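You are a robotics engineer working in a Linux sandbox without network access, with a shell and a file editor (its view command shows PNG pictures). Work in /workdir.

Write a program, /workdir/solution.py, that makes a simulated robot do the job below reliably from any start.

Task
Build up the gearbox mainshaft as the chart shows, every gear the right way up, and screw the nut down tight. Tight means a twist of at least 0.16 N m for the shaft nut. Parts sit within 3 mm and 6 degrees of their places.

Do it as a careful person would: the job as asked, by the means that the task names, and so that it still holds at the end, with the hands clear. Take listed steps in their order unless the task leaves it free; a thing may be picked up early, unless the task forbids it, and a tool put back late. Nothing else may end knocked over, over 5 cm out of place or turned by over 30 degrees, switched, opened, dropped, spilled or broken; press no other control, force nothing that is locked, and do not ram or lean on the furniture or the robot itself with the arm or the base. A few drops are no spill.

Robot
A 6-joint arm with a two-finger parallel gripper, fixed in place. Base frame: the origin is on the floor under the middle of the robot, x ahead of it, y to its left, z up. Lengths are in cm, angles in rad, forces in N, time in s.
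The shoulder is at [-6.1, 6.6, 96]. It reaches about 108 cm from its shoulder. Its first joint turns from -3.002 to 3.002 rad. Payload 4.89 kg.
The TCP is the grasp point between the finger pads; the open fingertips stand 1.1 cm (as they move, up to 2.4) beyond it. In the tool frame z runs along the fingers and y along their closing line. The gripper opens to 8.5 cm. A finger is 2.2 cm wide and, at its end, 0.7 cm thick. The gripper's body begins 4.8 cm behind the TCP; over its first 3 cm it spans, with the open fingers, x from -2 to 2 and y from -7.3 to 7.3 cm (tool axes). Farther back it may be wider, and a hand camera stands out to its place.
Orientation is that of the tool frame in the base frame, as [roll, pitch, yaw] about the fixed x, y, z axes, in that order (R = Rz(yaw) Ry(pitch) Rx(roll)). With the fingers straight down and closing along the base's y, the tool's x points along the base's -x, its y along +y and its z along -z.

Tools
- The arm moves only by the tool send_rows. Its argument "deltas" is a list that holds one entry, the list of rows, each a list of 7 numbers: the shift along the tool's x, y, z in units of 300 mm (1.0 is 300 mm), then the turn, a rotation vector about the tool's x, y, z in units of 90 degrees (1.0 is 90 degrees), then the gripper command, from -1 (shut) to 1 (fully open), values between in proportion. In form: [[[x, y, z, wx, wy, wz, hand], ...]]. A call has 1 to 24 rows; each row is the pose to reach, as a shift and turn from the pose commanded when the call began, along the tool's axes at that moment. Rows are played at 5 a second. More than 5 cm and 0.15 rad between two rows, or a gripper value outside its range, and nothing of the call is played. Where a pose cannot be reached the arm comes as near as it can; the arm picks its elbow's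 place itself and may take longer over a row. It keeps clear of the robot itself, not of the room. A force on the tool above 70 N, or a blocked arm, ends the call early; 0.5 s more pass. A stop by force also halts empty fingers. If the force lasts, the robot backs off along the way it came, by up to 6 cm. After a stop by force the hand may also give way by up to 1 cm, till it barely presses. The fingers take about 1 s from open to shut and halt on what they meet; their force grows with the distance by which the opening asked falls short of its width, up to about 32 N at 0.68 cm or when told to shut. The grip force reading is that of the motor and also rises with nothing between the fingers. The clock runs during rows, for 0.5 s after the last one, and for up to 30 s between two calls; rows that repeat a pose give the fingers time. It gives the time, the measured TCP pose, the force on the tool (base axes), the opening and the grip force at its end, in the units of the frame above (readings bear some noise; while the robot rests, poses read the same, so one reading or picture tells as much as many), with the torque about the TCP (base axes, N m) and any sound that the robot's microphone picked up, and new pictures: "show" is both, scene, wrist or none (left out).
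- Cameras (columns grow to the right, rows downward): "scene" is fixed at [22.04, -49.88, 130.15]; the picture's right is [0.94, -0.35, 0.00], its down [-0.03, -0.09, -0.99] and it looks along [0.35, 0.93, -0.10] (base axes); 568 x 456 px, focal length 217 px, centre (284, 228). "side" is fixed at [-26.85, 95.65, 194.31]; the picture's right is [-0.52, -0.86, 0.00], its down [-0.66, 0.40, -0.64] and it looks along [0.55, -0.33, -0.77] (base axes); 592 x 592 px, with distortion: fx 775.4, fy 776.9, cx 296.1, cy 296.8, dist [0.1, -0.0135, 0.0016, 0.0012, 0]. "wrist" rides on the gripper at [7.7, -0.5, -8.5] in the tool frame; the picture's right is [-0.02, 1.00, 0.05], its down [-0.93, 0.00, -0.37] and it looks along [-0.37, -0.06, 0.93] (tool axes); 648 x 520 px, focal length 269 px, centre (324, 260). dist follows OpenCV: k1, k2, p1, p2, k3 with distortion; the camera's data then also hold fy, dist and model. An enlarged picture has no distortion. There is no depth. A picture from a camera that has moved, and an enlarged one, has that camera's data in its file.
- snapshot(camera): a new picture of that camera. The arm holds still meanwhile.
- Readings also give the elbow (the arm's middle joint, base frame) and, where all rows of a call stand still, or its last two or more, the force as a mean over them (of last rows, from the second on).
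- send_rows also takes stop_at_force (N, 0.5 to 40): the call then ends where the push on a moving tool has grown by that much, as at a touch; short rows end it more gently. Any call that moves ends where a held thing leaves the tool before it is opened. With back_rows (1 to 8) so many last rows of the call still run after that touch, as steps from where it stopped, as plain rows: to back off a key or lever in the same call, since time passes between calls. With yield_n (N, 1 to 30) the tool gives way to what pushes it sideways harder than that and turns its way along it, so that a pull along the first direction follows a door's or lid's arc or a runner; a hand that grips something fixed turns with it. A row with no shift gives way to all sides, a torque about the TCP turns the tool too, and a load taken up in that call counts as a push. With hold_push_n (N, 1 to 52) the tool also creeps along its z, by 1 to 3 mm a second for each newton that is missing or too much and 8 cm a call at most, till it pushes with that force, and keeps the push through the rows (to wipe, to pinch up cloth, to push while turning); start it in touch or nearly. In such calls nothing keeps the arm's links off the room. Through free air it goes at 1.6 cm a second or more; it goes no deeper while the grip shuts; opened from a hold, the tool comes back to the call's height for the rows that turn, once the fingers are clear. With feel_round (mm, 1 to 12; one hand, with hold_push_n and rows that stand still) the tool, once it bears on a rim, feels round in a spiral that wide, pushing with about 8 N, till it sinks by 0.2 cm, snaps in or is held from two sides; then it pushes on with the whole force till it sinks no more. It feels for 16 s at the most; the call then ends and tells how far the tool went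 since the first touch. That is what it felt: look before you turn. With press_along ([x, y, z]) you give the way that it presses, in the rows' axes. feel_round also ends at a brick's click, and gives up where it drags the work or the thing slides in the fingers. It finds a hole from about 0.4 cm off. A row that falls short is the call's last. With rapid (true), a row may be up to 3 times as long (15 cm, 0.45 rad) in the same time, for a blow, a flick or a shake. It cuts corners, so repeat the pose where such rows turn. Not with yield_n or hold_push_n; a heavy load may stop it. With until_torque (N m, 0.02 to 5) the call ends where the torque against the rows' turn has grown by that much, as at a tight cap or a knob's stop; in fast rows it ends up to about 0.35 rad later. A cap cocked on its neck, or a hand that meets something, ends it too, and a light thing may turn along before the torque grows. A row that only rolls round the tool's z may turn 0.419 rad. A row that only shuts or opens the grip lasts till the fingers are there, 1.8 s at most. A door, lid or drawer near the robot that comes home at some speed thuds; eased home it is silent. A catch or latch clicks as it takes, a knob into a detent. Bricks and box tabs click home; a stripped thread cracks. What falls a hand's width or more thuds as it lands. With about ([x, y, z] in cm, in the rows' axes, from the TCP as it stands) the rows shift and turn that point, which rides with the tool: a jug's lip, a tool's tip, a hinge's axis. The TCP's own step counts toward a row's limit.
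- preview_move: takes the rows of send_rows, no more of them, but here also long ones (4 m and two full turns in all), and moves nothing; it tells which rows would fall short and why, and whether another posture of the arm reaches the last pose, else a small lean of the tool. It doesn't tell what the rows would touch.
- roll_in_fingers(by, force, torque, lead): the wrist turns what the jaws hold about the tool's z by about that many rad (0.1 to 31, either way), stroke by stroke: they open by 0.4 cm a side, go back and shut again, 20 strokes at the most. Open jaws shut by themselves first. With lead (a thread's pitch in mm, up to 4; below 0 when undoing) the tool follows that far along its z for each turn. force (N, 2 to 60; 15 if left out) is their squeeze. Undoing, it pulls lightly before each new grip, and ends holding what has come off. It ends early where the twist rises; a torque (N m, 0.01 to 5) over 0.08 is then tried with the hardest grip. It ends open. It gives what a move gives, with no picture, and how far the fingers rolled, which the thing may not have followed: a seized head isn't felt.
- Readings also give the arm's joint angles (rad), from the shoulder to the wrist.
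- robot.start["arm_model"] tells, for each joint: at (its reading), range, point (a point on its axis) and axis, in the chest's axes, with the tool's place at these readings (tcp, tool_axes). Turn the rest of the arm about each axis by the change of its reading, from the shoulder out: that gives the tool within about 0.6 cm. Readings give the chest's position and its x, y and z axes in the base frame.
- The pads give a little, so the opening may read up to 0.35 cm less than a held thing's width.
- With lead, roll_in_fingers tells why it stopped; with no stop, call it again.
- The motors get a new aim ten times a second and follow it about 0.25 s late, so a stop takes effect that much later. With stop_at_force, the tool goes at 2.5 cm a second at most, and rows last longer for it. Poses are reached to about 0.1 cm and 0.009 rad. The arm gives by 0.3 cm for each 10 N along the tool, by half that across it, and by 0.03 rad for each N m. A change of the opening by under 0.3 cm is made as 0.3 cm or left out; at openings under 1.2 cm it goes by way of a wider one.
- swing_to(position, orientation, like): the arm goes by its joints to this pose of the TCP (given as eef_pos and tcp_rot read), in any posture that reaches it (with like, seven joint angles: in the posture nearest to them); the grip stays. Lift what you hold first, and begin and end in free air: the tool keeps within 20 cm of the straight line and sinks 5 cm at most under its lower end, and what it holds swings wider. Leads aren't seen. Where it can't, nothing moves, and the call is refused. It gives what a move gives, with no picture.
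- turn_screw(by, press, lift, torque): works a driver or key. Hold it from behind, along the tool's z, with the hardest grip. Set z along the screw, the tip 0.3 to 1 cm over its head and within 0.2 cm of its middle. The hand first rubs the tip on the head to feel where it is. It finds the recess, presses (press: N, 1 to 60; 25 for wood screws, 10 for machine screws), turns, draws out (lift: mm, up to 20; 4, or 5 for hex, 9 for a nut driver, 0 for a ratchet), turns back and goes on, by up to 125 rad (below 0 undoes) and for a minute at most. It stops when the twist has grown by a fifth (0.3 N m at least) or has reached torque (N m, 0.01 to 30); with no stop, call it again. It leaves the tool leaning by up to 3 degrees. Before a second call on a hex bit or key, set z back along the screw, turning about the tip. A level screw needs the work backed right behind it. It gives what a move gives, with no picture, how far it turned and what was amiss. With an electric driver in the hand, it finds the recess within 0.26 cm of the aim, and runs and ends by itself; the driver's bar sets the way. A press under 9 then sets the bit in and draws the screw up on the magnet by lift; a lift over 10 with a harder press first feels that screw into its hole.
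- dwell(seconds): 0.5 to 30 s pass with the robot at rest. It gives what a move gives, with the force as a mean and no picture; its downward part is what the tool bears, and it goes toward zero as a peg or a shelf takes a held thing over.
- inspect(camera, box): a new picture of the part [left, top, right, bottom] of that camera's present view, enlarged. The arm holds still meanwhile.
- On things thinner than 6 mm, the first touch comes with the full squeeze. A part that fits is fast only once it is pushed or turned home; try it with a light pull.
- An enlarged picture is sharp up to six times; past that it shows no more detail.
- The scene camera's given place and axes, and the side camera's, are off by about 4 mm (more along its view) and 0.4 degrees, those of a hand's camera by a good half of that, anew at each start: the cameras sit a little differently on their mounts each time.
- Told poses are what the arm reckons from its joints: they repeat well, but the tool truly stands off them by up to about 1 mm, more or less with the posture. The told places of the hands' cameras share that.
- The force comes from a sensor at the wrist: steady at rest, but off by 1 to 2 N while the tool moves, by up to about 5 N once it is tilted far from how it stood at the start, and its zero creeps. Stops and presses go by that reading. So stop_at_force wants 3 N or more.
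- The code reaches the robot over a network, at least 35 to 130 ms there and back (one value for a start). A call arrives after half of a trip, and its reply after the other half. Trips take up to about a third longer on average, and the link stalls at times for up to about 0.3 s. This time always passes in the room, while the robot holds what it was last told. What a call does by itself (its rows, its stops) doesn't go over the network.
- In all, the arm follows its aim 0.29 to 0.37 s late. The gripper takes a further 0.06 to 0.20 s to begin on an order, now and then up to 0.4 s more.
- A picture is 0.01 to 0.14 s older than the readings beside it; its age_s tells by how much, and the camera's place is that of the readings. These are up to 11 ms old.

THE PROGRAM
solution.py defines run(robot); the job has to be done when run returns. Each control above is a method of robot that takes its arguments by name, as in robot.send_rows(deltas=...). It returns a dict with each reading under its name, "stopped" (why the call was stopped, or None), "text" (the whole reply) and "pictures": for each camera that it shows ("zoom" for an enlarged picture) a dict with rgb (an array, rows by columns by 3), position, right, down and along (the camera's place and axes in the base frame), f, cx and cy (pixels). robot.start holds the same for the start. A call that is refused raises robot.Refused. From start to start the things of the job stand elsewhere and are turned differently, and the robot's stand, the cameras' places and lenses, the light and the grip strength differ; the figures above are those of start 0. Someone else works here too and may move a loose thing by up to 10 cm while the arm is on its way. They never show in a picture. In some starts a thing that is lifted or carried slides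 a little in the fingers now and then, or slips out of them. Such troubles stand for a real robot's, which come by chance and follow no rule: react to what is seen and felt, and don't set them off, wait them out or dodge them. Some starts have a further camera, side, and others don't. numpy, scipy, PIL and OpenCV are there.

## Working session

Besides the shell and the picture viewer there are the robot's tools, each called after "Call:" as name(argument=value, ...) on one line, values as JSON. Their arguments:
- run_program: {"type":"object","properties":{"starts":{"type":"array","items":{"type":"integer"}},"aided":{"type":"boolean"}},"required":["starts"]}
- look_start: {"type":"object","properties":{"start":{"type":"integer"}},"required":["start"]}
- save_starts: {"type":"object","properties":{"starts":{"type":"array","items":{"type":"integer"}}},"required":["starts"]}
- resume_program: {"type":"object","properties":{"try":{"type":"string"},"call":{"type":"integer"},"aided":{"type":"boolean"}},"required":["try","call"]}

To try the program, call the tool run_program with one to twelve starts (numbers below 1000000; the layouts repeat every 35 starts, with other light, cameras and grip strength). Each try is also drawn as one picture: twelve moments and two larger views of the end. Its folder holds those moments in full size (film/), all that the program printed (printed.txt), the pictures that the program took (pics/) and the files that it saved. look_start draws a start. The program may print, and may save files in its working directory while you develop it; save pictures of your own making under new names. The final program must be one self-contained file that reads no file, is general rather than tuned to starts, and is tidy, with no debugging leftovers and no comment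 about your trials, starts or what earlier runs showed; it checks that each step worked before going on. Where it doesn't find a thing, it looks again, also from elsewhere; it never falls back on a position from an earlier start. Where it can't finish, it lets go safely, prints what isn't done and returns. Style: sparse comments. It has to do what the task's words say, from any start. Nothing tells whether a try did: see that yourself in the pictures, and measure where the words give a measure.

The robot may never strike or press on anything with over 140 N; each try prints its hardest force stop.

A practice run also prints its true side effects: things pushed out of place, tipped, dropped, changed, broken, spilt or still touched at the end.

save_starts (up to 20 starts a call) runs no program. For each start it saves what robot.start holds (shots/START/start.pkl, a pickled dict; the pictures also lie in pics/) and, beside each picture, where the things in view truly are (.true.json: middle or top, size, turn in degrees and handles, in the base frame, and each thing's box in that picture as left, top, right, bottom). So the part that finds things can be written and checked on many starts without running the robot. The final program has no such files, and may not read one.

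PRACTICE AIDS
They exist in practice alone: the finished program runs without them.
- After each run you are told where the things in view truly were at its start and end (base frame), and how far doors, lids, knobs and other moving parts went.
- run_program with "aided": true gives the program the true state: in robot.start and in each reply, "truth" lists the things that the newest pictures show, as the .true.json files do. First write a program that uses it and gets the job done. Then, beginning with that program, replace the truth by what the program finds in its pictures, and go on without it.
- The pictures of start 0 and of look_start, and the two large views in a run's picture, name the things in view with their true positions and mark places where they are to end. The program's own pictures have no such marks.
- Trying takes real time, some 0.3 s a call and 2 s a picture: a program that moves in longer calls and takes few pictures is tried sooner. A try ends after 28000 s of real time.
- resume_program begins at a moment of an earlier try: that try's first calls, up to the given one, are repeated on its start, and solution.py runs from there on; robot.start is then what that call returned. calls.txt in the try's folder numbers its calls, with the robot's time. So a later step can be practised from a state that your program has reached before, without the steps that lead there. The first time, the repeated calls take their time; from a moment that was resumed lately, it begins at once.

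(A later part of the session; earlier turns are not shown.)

```bash
cd /workdir && cat dev/job.py
```

```text
class Setback(Exception):
    """A step failed in a way that another attempt may mend."""


class Grasp:
    """How the hand holds a part: its lean from the part's axis, and the part's foot in the tool frame.
    tilts are those the part goes through as it is set down: a gear that is upside down is tipped over its teeth."""

    def __init__(self, kind, lean, low, shift=0., width=None, tilts=(0.,)):
        self.kind, self.lean, self.low, self.tilts = kind, lean, low, tilts
        self.width = width or kind.grip[0]
        self.gape = min(self.width + 1.2, 8.5)
        rise, slope = kind.grip[2] - low, max(np.tan(lean), 1e-3)
        ahead = (min(rise / slope, 2.2 * np.cos(lean)) - rise * slope) / 2 + shift
        self.held = [1.1, 0, tip(self.width)] + np.array([ahead, 0, -low]) @ tool(0, lean)

    def pose(self, foot, axes):
        R = axes @ tool(0, self.lean)
        return foot - R @ self.held, R

    def load(self):
        rim = self.kind.radius * circle(12)
        return self.held + np.vstack([rim, rim + self.kind.height * UP]) @ tool(0, self.lean)


def way_out(axes):
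    """As nearly upward as a part can leave the open jaws."""
    way = UP - axes[2, 1] * axes[:, 1]
    return way / np.linalg.norm(way)


class Job:
    def __init__(self, robot):
        self.robot = robot
        self.arm = Arm(robot)
        self.bench = Bench(robot, self.arm)
        self.grasp = None
        self.shunned, self.shoves, self.barred = [], [], []

    @property
    def facing(self):
        """The axes of a part on its way down the shaft."""
        return turned(radial(self.bench.shaft))

    def shaft_clearance(self, grasp, seat):
        body = self.arm.shape(grasp.width)
        p, R = grasp.pose(self.bench.shaft, self.facing)
        body = p + body[body[:, 2] < -4.7] @ R.T
        return min(self.bench.room.distance(body + z * UP, self.bench.keys()).min() for z in np.arange(seat - 0.2, SHAFT_TOP, 1.))

    def way_up(self, foot, axes):
        """The way to lift a part, and how far."""
        if self.bench.round_shaft(foot):
            return UP, max(7, SHAFT_TOP + 3 + (self.bench.shaft - foot)[2])
        return way_out(axes), 7

    def bench_clearance(self, grasp, foot, axes, thing=None):
        """Room for the hand on its way down to a part."""
        arm, skip = self.arm, ('bench', (thing, 0), (thing, 1))
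        p, R = grasp.pose(foot, axes)
        if min((p + arm.shape(width) @ R.T)[:, 2].min() for width in (grasp.width, grasp.gape)) < self.bench.shaft[2] - 0.15:
            return -1.
        up, lift = self.way_up(foot, axes)
        qs = [inverse(p + rise * up, R) for rise in np.linspace(0, lift, int(lift / 3) + 1)]
        if any(q is None or q[2] < 0.25 for q in qs):
            return -1.
        body = arm.shape(grasp.gape)
        return min(arm.clearance(qs[0], grasp.width, skip), *(arm.clearance(q, grasp.gape, skip) for q in qs),
                   (p + body[body[:, 2] < -4.7] @ R.T)[:, 2].min() - self.bench.shaft[2])

    def grasps(self, kind, seat):
        """Grasps and their worth: with a seat, those that lead toward it; without, any that lift the part."""
        _, low, middle = kind.grip
        if not seat:
            for lean, height, shift in itertools.product(np.radians([0, 15, 30, 46]), {max(low, 0.03), max(middle - 0.2, 0.03)}, (0, 0.6, -0.6)):
                if not shift or lean < 0.3 or (shift > 0 and middle - height > 0.4):
                    yield Grasp(kind, lean, height, shift), -2 * lean - abs(shift) - 0.5 * (height > max(low, 0.03))
        elif kind.inverted and kind.radius > 4.2:
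            # Too wide to be held by its teeth, it would swing round its boss; the fingertips brace its face.
            yield Grasp(kind, 0., low, -0.8, tilts=np.linspace(1.19, 1.9, 15)), 0
        elif kind.inverted:
            yield from ((Grasp(kind, lean, low, tilts=(min(1.64 + 1 / kind.radius, lean + 1.22),)), lean) for lean in np.radians([43, 46]))
        else:
            leans = np.radians([] if kind.shape.hexagon else [0, 15, 25, 30, 35, 38, 40, 42, 44, 46])
            for grasp in [Grasp(kind, lean, low) for lean in leans] + [Grasp(kind, 0., max(low, 0.03))]:
                roomy = self.shaft_clearance(grasp, seat)
                if roomy > 0.4:
                    yield grasp, 1.5 * min(roomy, 1.1) - 0.2 * grasp.lean - 2 * (grasp.low - low)

    def choose_grasp(self, thing, seat):
        """The grasp with most room, and the part's axes as that grasp sees them."""
        hexagon, options = thing.kind.shape.hexagon, []
        base = thing.R if thing.askew or hexagon else turned(radial(thing.p))
        for spin in range(0, 360, 60 if seat else 30) if hexagon else range(-175, 176, 7):
            axes = base @ turned(np.radians(spin))
            if abs(axes[2, 1]) < 0.45:
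                options.append((axes, hexagon and spin % 60 > 0, abs(wrap(np.arctan2(-axes[0, 1], axes[1, 1]) - radial(thing.p)))))
        best, choice = -np.inf, None
        for (grasp, worth), (axes, by_corners, turn) in itertools.product(self.grasps(thing.kind, seat), options):
            if by_corners:
                grasp, worth = Grasp(grasp.kind, grasp.lean, grasp.low, 0.4, 1.15 * grasp.width), worth - 2
            R = grasp.pose(thing.p, axes)[1]
            worth -= 0.15 * turn + 3 * abs(axes[2, 1]) + sum(np.trace(R.T @ other) > 2.85 for other in self.shunned)
            free = self.bench_clearance(grasp, thing.p, axes, thing) if worth + 2.1 > best else -1.
            worth += min(free, 1.5) + min(free, 0.6) + 4 * min(free - 0.2, 0)
            if free > (0.25 if seat else -0.1) and worth > best:
                best, choice = worth, (grasp, axes)
                _o = '  grasp lean %.0f low %.2f turn %.0f free %.2f world %.0f roll %.0f' % (np.degrees(grasp.lean), grasp.low, np.degrees(turn), free, np.degrees(np.arccos(min(1, -R[2, 2]))), np.degrees(np.arcsin(R[2, 1])))  #DEV
        if choice: log(_o, 'direct' if seat else 'staging')  #DEV
        return choice

    def choose_part(self, things, seat):
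        """Which part to take and how: for the shaft if there is room, else just to move it."""
        for goal, thing in itertools.product((seat, None), things):
            plan = self.choose_grasp(thing, goal)
            if not plan and abs(thing.R[2, 2]) < 0.3 and not thing.kind.teeth:
                thing.reverse()
                plan = self.choose_grasp(thing, goal)
            if plan:
                return thing, plan, goal is not None
        return things[0], None, False

    def holding(self):
        return self.grasp is not None and abs(self.arm.width - self.grasp.width + 0.15) < 0.45

    def check_hold(self):
        if not self.holding():
            say('LOST')  #DEV
            raise Setback('it is not in the fingers')

    def foot(self):
        return self.arm.p + self.arm.R @ self.grasp.held

    def height(self):
        return (self.foot() - self.bench.shaft)[2]

    def carry(self, foot, axes):
        arrived = self.arm.travel(*self.grasp.pose(foot, axes))
        self.check_hold()
        if not arrived:
            say('NOT THERE')  #DEV
            raise Setback('the arm was stopped')

    def pick(self, thing, grasp, axes):
        arm, bench, kind = self.arm, self.bench, thing.kind
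        up, rise = self.way_up(thing.p, axes)
        arm.opening = grasp.gape
        self.shunned.append(grasp.pose(thing.p, axes)[1])
        if not arm.travel(*grasp.pose(thing.p + rise * up, axes), rest=4):
            raise Setback('the arm was stopped')
        if rise > 7 and not arm.line(*grasp.pose(thing.p + 7 * up, axes), stop_at_force=8):
            raise Setback('the hand met something')
        view = bench.zoom(thing.p, kind.radius + 1, kind.height)
        seen = Thing(kind, thing.p, thing.R).search(view, sheet(np.zeros(3), 0.8, 0.08).reshape(-1, 3), 0.05)
        seen.fit(view, [0.1, 0.1, 0.1, 0, 0, 0] if thing.askew else seen.play(0.1), (0.12, 0.08, 0.05, 0.04))
        log('  look', seen.p - thing.p, 'm %.2f' % seen.match, true(kind, seen.middle - kind.height / 2 * UP))  #DEV
        bench.forget(thing)
        if seen.match < 0.47 or np.linalg.norm(seen.p - thing.p) > 0.6:
            raise Setback('it is not where it lay')
        arm.line(*grasp.pose(seen.p + (max(kind.height - grasp.low, 3) + 0.6) * up, axes), step=2.)
        arm.line(*grasp.pose(seen.p - 0.03 * up, axes), step=0.4, stop_at_force=8)
        say('down %s' % ((arm.p + arm.R @ grasp.held - seen.p) @ axes))  #DEV
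        if (arm.p + arm.R @ grasp.held - seen.p) @ up > 0.3:
            arm.line(*grasp.pose(seen.p + 7 * up, axes))
            raise Setback('the hand met something')
        self.grasp = grasp
        arm.jaws(grasp.width - 1.)
        say('shut')  #DEV
        self.check_hold()
        arm.load = grasp.load()
        if bench.round_shaft(thing.p):
            self.draw_up(SHAFT_TOP + 3)
        else:
            arm.line(arm.aim[0] + 6.5 * up, step=2., rest=3 * thing.askew)
        say('lifted')  #DEV
        self.check_hold()
        self.shunned.clear()
        if thing.askew:
            self.look_in_hand(axes)

    def shove(self, thing):
        """Draws a part that can't be grasped toward free room with the shut fingers: by its bore or, if it stands, by its top."""
        arm, room, kind = self.arm, self.bench.room, thing.kind
        points = thing.points()
        corner, skip, options = np.array([1.1, 0, tip(0)]), ('bench', (thing, 0), (thing, 1)), []
        for way in circle(12):
            gain = room.distance(thing.middle + np.array([[1.5], [3], [5], [7]]) * way, skip)
            spot = (thing.p + max(kind.height - 0.8, 0.1) * thing.R[:, 2] if thing.R[2, 2] > 0.7
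                    else points[points[:, 2].argmax()] - 1.6 * way - min(kind.radius, 2) * UP)
            for turn, lean in itertools.product(np.arange(-2, 2.1, 0.5), (0.35, 0.8)):
                R = tool(radial(spot) + turn, lean)
                qs = [inverse(spot + shift - R @ corner, R) for shift in (7 * UP, 3 * UP, 0 * UP, 2.5 * way, 5 * way)]
                if all(q is not None and arm.clearance(q, 0, ('bench', *self.bench.keys())) > 0.1 for q in qs):
                    free = min(arm.clearance(q, 0, skip) for q in qs[:3])
                    options.append((np.minimum(gain, kind.radius + 3).mean() + 2 * min(free, 1) + lean - 0.1 * abs(turn)
                                    - 2 * sum(max(way @ other, 0) for other in self.shoves), spot - R @ corner, R, way))
        self.bench.doubts.append(thing.middle)
        self.shunned.clear()
        if not options:
            self.bench.forget(thing)
            raise Setback('there is no room to get at it')
        _, p, R, way = max(options, key=lambda option: option[0])
        log('  SHOVE', _t(thing), 'way', way, 'tool', R[:, 2])  #DEV
        self.shoves.append(way)
        arm.jaws(0)
        if not arm.travel(p + 7 * UP, R):
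            raise Setback('the arm was stopped')
        self.bench.forget(thing)
        arm.line(p, step=0.3, stop_at_force=5)
        say('  hooked %s' % (arm.p - p))  #DEV
        arm.line(arm.aim[0] + 5 * way, step=0.4, stop_at_force=20)
        say('  shoved %s' % (arm.p - p))  #DEV
        arm.line(arm.aim[0] + 7 * UP, step=2.)

    def let_go(self, backward=False):
        arm = self.arm
        away = -arm.R[:, 2] if backward or self.bench.round_shaft(self.foot()) else way_out(arm.R)
        arm.jaws(self.grasp.gape, rest=3)
        arm.load, self.grasp = np.zeros((0, 3)), None
        arm.line(arm.aim[0] + 7 * away, step=2., rest=2)

    def look_in_hand(self, axes, guided=False):
        """Corrects the grasp by how the part is seen to sit between the pads; one that the shaft guides can't shift aside."""
        self.check_hold()
        arm, grasp, kind, foot = self.arm, self.grasp, self.grasp.kind, self.foot()
        view = self.bench.zoom(foot - 0.5 * UP, kind.radius + 0.5, kind.height + 1)
        seen = find_held(view, kind, foot, axes)
        tilt = np.arcsin(seen.R[:, 2] @ axes[:, 0])
        log('  in hand', (seen.p - foot) @ axes, 'tilt %.1f m %.2f' % (np.degrees(tilt), seen.match), true(kind, foot), 'SLID' * bool(np.linalg.norm(seen.p - foot) > .2 or abs(tilt) > .03)); keep('hand', view, kind.name, foot, axes)  #DEV
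        if seen.match > 0.55:
            shift = (seen.p - foot) * (UP if guided else 1)
            grasp.held = grasp.held + shift @ arm.R
            grasp.low -= shift @ axes[:, 2]
            grasp.lean += tilt * (abs(tilt) > (0.05 if guided else 0.025))
            arm.load = grasp.load()

    def sink(self, base, axes, goal, gentle=(), force=4.5):
        """Lowers the part's foot to a height over the base, slowly near the gentle heights; False at a touch."""
        arm = self.arm
        heights = [(arm.aim[0] + arm.aim[1] @ self.grasp.held - base)[2]]
        start = self.grasp.pose(base + heights[0] * UP, axes)
        if np.linalg.norm(start[0] - arm.aim[0]) > 0.01:
            arm.line(*start, step=0.3)
        while heights[-1] > goal:
            z = heights[-1]
            heights.append(max(goal, z - 2, *(min(z - 0.1, mark + 0.35) for mark in gentle if z > mark - 0.3)))
        through = arm.send([self.grasp.pose(base + z * UP, axes) for z in heights[1:] + heights[-1:] * 2], stop_at_force=force)
        say('%s z %.2f off %s' % ('sank' if through else 'STOP', (self.foot() - base)[2], ((self.foot() - base) @ axes)[:2]))  #DEV
        self.check_hold()
        return through

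    def draw_up(self, height):
        arm = self.arm
        for _ in range(3):
            arm.line(arm.aim[0] + max(height - self.height(), 0) * UP, stop_at_force=25)
            self.check_hold()
            if self.height() > height - 0.3:
                return
        raise Setback('it sticks on the shaft')

    def feel_middle(self, foot, play):
        """Touches the shaft with the near and the far side of the bore; returns the shift to midway between."""
        arm, way, ends, rest = self.arm, self.facing[:, 0], [], self.arm.force
        for sign in (1, -1):
            expected = 2 * play - ends[0] if ends else play
            for reach in expected + np.arange(0.1, 0.75, 0.1):
                arm.line(*self.grasp.pose(foot + sign * reach * way, self.facing), step=0.3, rest=2)
                self.check_hold()
                log('    probe %+.2f at %+.3f' % (sign * reach, (self.foot() - foot) @ way), (arm.force - rest) @ self.facing)  #DEV
                if sign * (rest - arm.force) @ way > 1.5:
                    break
            ends.append((self.foot() - foot) @ way)
        log('  felt %.3f play %.3f of %.3f' % (np.mean(ends), np.ptp(ends) / 2, play))  #DEV
        return np.mean(ends) * way

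    def check_room(self, seat):
        if self.shaft_clearance(self.grasp, seat) < 0.1 or (self.grasp.kind.shape.hexagon and abs(self.grasp.lean) > 0.2):
            raise Setback('it has shifted too far in the fingers')

    def centre(self, seat):
        """Brings the part just above the step that fills its bore; returns the line to aim along from there."""
        axis = self.bench.shaft
        entry, play = self.grasp.kind.entry(seat)
        for _ in range(4):
            self.look_in_hand(self.facing)
            self.check_room(seat)
            if not play:
                return axis
            if self.height() < entry + 1.5:
                axis = axis + self.feel_middle(axis + (entry + 0.9) * UP, play)
                if self.sink(axis, self.facing, entry + 0.35, (entry + 0.6,)):
                    axis = axis - 0.7 * (self.foot() - axis) * [1, 1, 0]
                return axis
            if not self.sink(axis, self.facing, entry + 0.9):
                self.draw_up(self.height() + 0.6)
        raise Setback('it catches on the shaft')

    def wring(self, foot, stir=0.):
        """Presses the part toward a place with a twist each way, which takes a snug fit down; stir also circles it."""
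        sides = (0 * UP, *circle(10), *circle(10)[:6], 0 * UP, 0 * UP)
        self.arm.send([self.grasp.pose(foot + stir * side, turned(0.15 * side[1]) @ self.facing) for side in sides])
        say('  wrung z %.2f' % self.height())  #DEV

    def slide_home(self, axis, seat):
        """Lowers the part to its seat. Where it catches, the hand yields to the side push and stirs it."""
        arm, grasp, kind, axes, rest = self.arm, self.grasp, self.grasp.kind, self.facing, self.arm.force
        entry, catches = kind.entry(seat)[0], []

        def landing():
            return seat + max(-grasp.low, 0.2 * (kind.bore > 2))

        while len(catches) < 3 or catches[-3] - catches[-1] > 0.25:
            entering = kind.height > 1.3 and self.height() > entry - 0.9
            force = 10 if kind.height > 1.3 and not entering else 4.5
            through = self.sink(axis, axes, entry - 1.2 if entering else seat - 0.5, (entry, entry - 0.35, landing(), seat - 0.2), force)
            if through and entering and self.height() < entry - 0.9:
                continue
            if self.height() > landing() + 0.22:
                self.look_in_hand(axes, guided=True)
            catches.append(self.height())
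            pressed = (catches[-1] - 0.2) * UP
            if catches[-1] < landing() + 0.22:
                if landing() == seat and not kind.shape.hexagon:
                    self.wring(axis + pressed)
                return True
            self.check_room(seat)
            arm.line(*grasp.pose(axis + pressed, axes), step=0.2, rest=2)
            say('  pressed z %.2f off %s dF %s' % (self.height(), ((self.foot() - axis) @ axes)[:2], (arm.force - rest) @ axes))  #DEV
            axis = axis + np.clip((arm.force - rest) / STIFFNESS, -0.12, 0.12) * [1, 1, 0]
            if self.height() > catches[-1] - 0.1:
                self.wring(axis + pressed, 0.12)
            arm.line(*grasp.pose(axis + (self.height() + 0.05) * UP, axes), step=0.2)
        return False

    def thread(self, seat):
        """Carries the held part over the shaft's tip and takes it down to its seat."""
        self.check_room(seat)
        self.carry(self.bench.shaft + (SHAFT_TOP + 2.5) * UP, self.facing)
        self.arm.line(self.arm.aim[0] - 1.2 * UP, rest=2)
        for _ in range(3):
            if self.slide_home(self.centre(seat), seat):
                return
            log('  AGAIN')  #DEV
            self.draw_up(self.grasp.kind.entry(seat)[0] + 1.1)
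        raise Setback('it sticks on the shaft')

    def choose_place(self, seat):
        """Where the held part can be set down and grasped afresh, and the poses it goes through there."""
        bench, grasp, kind = self.bench, self.grasp, self.grasp.kind
        tilts = np.array(grasp.tilts if seat else [0.])
        tipping = bool(tilts[0])
        heights = (np.c_[np.sin(tilts), -np.cos(tilts)] @ kind.shape.profile[:, :2].T).max(1)
        runs = tipping * kind.radius * (tilts - 3)

        def laid(place, turn):
            azimuth = radial(place) + turn
            path = [(place + run * heading(azimuth) + height * UP, turned(azimuth, tilt)) for run, height, tilt in zip(runs, heights, tilts)]
            foot, axes = path[0]
            free = self.bench_clearance(grasp, foot + max(-grasp.low - (foot - bench.shaft)[2], 0) * UP, axes)
            if tipping and free > 0:
                p, R = grasp.pose(foot, axes)
                rocked = foot + (runs[-1] - runs[0]) * heading(azimuth)
                free = min(free, bench.room.distance(p + grasp.load() @ R.T, ('bench',)).min(),
                           *(self.bench_clearance(grasp, rocked - back * R[:, 2], axes) for back in (0, 7)))
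            return min(free, 1.5) - 0.05 * abs(abs(turn) - tipping * np.pi / 2), path

        for place in sorted(bench.free_places(kind), key=lambda place: sum(np.linalg.norm(place - other) < 5 for other in self.barred)):
            free, path = max((laid(place, turn) for turn in np.radians(np.arange(-175, 176, 7))), key=lambda option: option[0])
            if free > 0.1 and (not seat or self.choose_grasp(Thing(KINDS[kind.name], place, LEVEL if tipping else path[0][1]), seat)):
                log('  lay down at', place, tipping, 'free %.2f' % free)  #DEV
                return place, path
        raise Trouble('there is no free place to lay it down')

    def lay_down(self, seat):
        arm, kind, tipping = self.arm, self.grasp.kind, bool(seat and self.grasp.tilts[0])
        if self.bench.round_shaft(self.foot()):
            self.draw_up(SHAFT_TOP + 3)
        place, path = self.choose_place(seat)
        foot, axes = path[0]
        self.barred.append(place)
        self.carry(foot + 6.5 * UP, axes)
        self.barred.pop()
        arm.line(rest=2)
        self.look_in_hand(axes)
        self.sink(foot, axes, -0.7, (0, -0.3), 6 if tipping else 4.5)
        if len(path) > 1:
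            # Pressed onto the bench, the rim stays put and the gear swings up between the pads.
            arm.line(arm.aim[0] - 0.5 * UP, step=0.15, rest=2)
            pivots = np.array([foot + kind.grip[2] * axes[:, 2] for foot, axes in path + path[-1:]])
            arm.send([(arm.aim[0] + shift, arm.aim[1]) for shift in pivots - pivots[0]], stop_at_force=25)
            say('rocked')  #DEV
            arm.line(arm.aim[0] + 0.3 * UP, rest=1)
        self.let_go(tipping)
        return place

    def tighten(self):
        """Grasps the nut afresh, squarely over the shaft, and runs it down till it resists."""
        arm, shaft, kind = self.arm, self.bench.shaft, self.grasp.kind
        height, self.grasp = self.height(), Grasp(kind, 0., kind.grip[1])
        arm.jaws(self.grasp.gape)
        for _ in range(5):
            azimuth = np.arctan2(-arm.R[0, 1], arm.R[1, 1])
            arm.line(*self.grasp.pose(shaft + max(height, NUT_HOME) * UP, turned(azimuth)), step=0.3, rest=2)
            reply = arm.read(self.robot.roll_in_fingers(by=22, lead=NUT_PITCH, torque=NUT_TORQUE))
            arm.aim, height = (arm.p, arm.R), self.height()
            say('rolled z %.2f' % height)  #DEV
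            if 'rose to the torque' in reply['text']:
                return True
        return False

    def fit_part(self, name, seat, count):
        """Fits one part, of which count lie about; mends what goes wrong on the way."""
        bench, kind, near = self.bench, KINDS[name], self.bench.shaft
        self.shunned, self.shoves, bench.doubts = [], [], []
        for attempt in range(20):
            log('=====', name, seat)  #DEV
            try:
                fell = len(self.arm.load) > 0 and not self.holding()
                if self.holding():
                    near = self.lay_down(seat)
                    bench.size_up(name, near, seat)
                elif self.grasp:
                    near = self.foot()
                    self.let_go()
                    log('   lost at', near, 'now', true(kind, near, self.robot))  #DEV
                if attempt and (fell or bench.round_shaft(near)) and not kind.shape.hexagon and bench.seated(kind, seat):
                    return
                if fell:
                    bench.check_chart()
                bench.seek([name] * count, near, seat)
                things = sorted(bench.named(name), key=lambda thing: np.linalg.norm(thing.p - near))
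                things = [thing for thing in things if thing.askew] or things
                if not things:
                    raise Trouble('it was not found')
                if np.linalg.norm(things[0].p - bench.shaft - seat * UP) < 0.24 and things[0].R[2, 2] > 0.997 and not kind.shape.hexagon:
                    return bench.forget(things[0])
                thing, plan, direct = self.choose_part(things, seat)
                near = thing.p
                if not plan or len(self.shunned) > 2:
                    self.shove(thing)
                    continue
                self.pick(thing, *plan)
                if direct and not thing.kind.inverted:
                    self.thread(seat)
                    tight = not kind.shape.hexagon or self.tighten()
                    self.let_go()
                    if bench.seated(kind, NUT_HOME if kind.shape.hexagon else seat) and tight:
                        return
                    if kind.shape.hexagon:
                        raise Trouble('it did not go down tight')
                    near = bench.shaft
            except (Setback, Blocked) as setback:
                print(f'{name}: {setback}; trying again')
                log('SETBACK', setback)  #DEV
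        raise Trouble('it could not be fitted')

    def withdraw(self):
        """Frees the hand and takes it clear."""
        arm = self.arm
        try:
            if self.holding():
                self.lay_down(None)
        except (Setback, Blocked, Trouble):
            if self.holding():
                arm.line(arm.aim[0] - self.height() * UP, stop_at_force=6)
        if self.grasp:
            self.let_go()
        arm.line(arm.aim[0] - 6 * arm.R[:, 2] + 4 * UP, stop_at_force=15)


def run(robot):
    job, steps = Job(robot), list(CHART)
    try:
        job.bench.find_shaft()
        job.bench.survey()
        while steps:
            name, seat = steps[0]
            job.fit_part(name, seat, sum(name == other for other, _ in steps))
            job.bench.add_to_stack(KINDS[name], seat)
            steps.pop(0)
        print('The mainshaft is built up and its nut is tight.')
    except (Trouble, Blocked, robot.Refused) as trouble:
        print(f'Stopped at the {steps[0][0]}: {trouble}. Not done: {", ".join(name for name, _ in steps)}.')
        log(_tb.format_exc())  #DEV
    job.withdraw()
```

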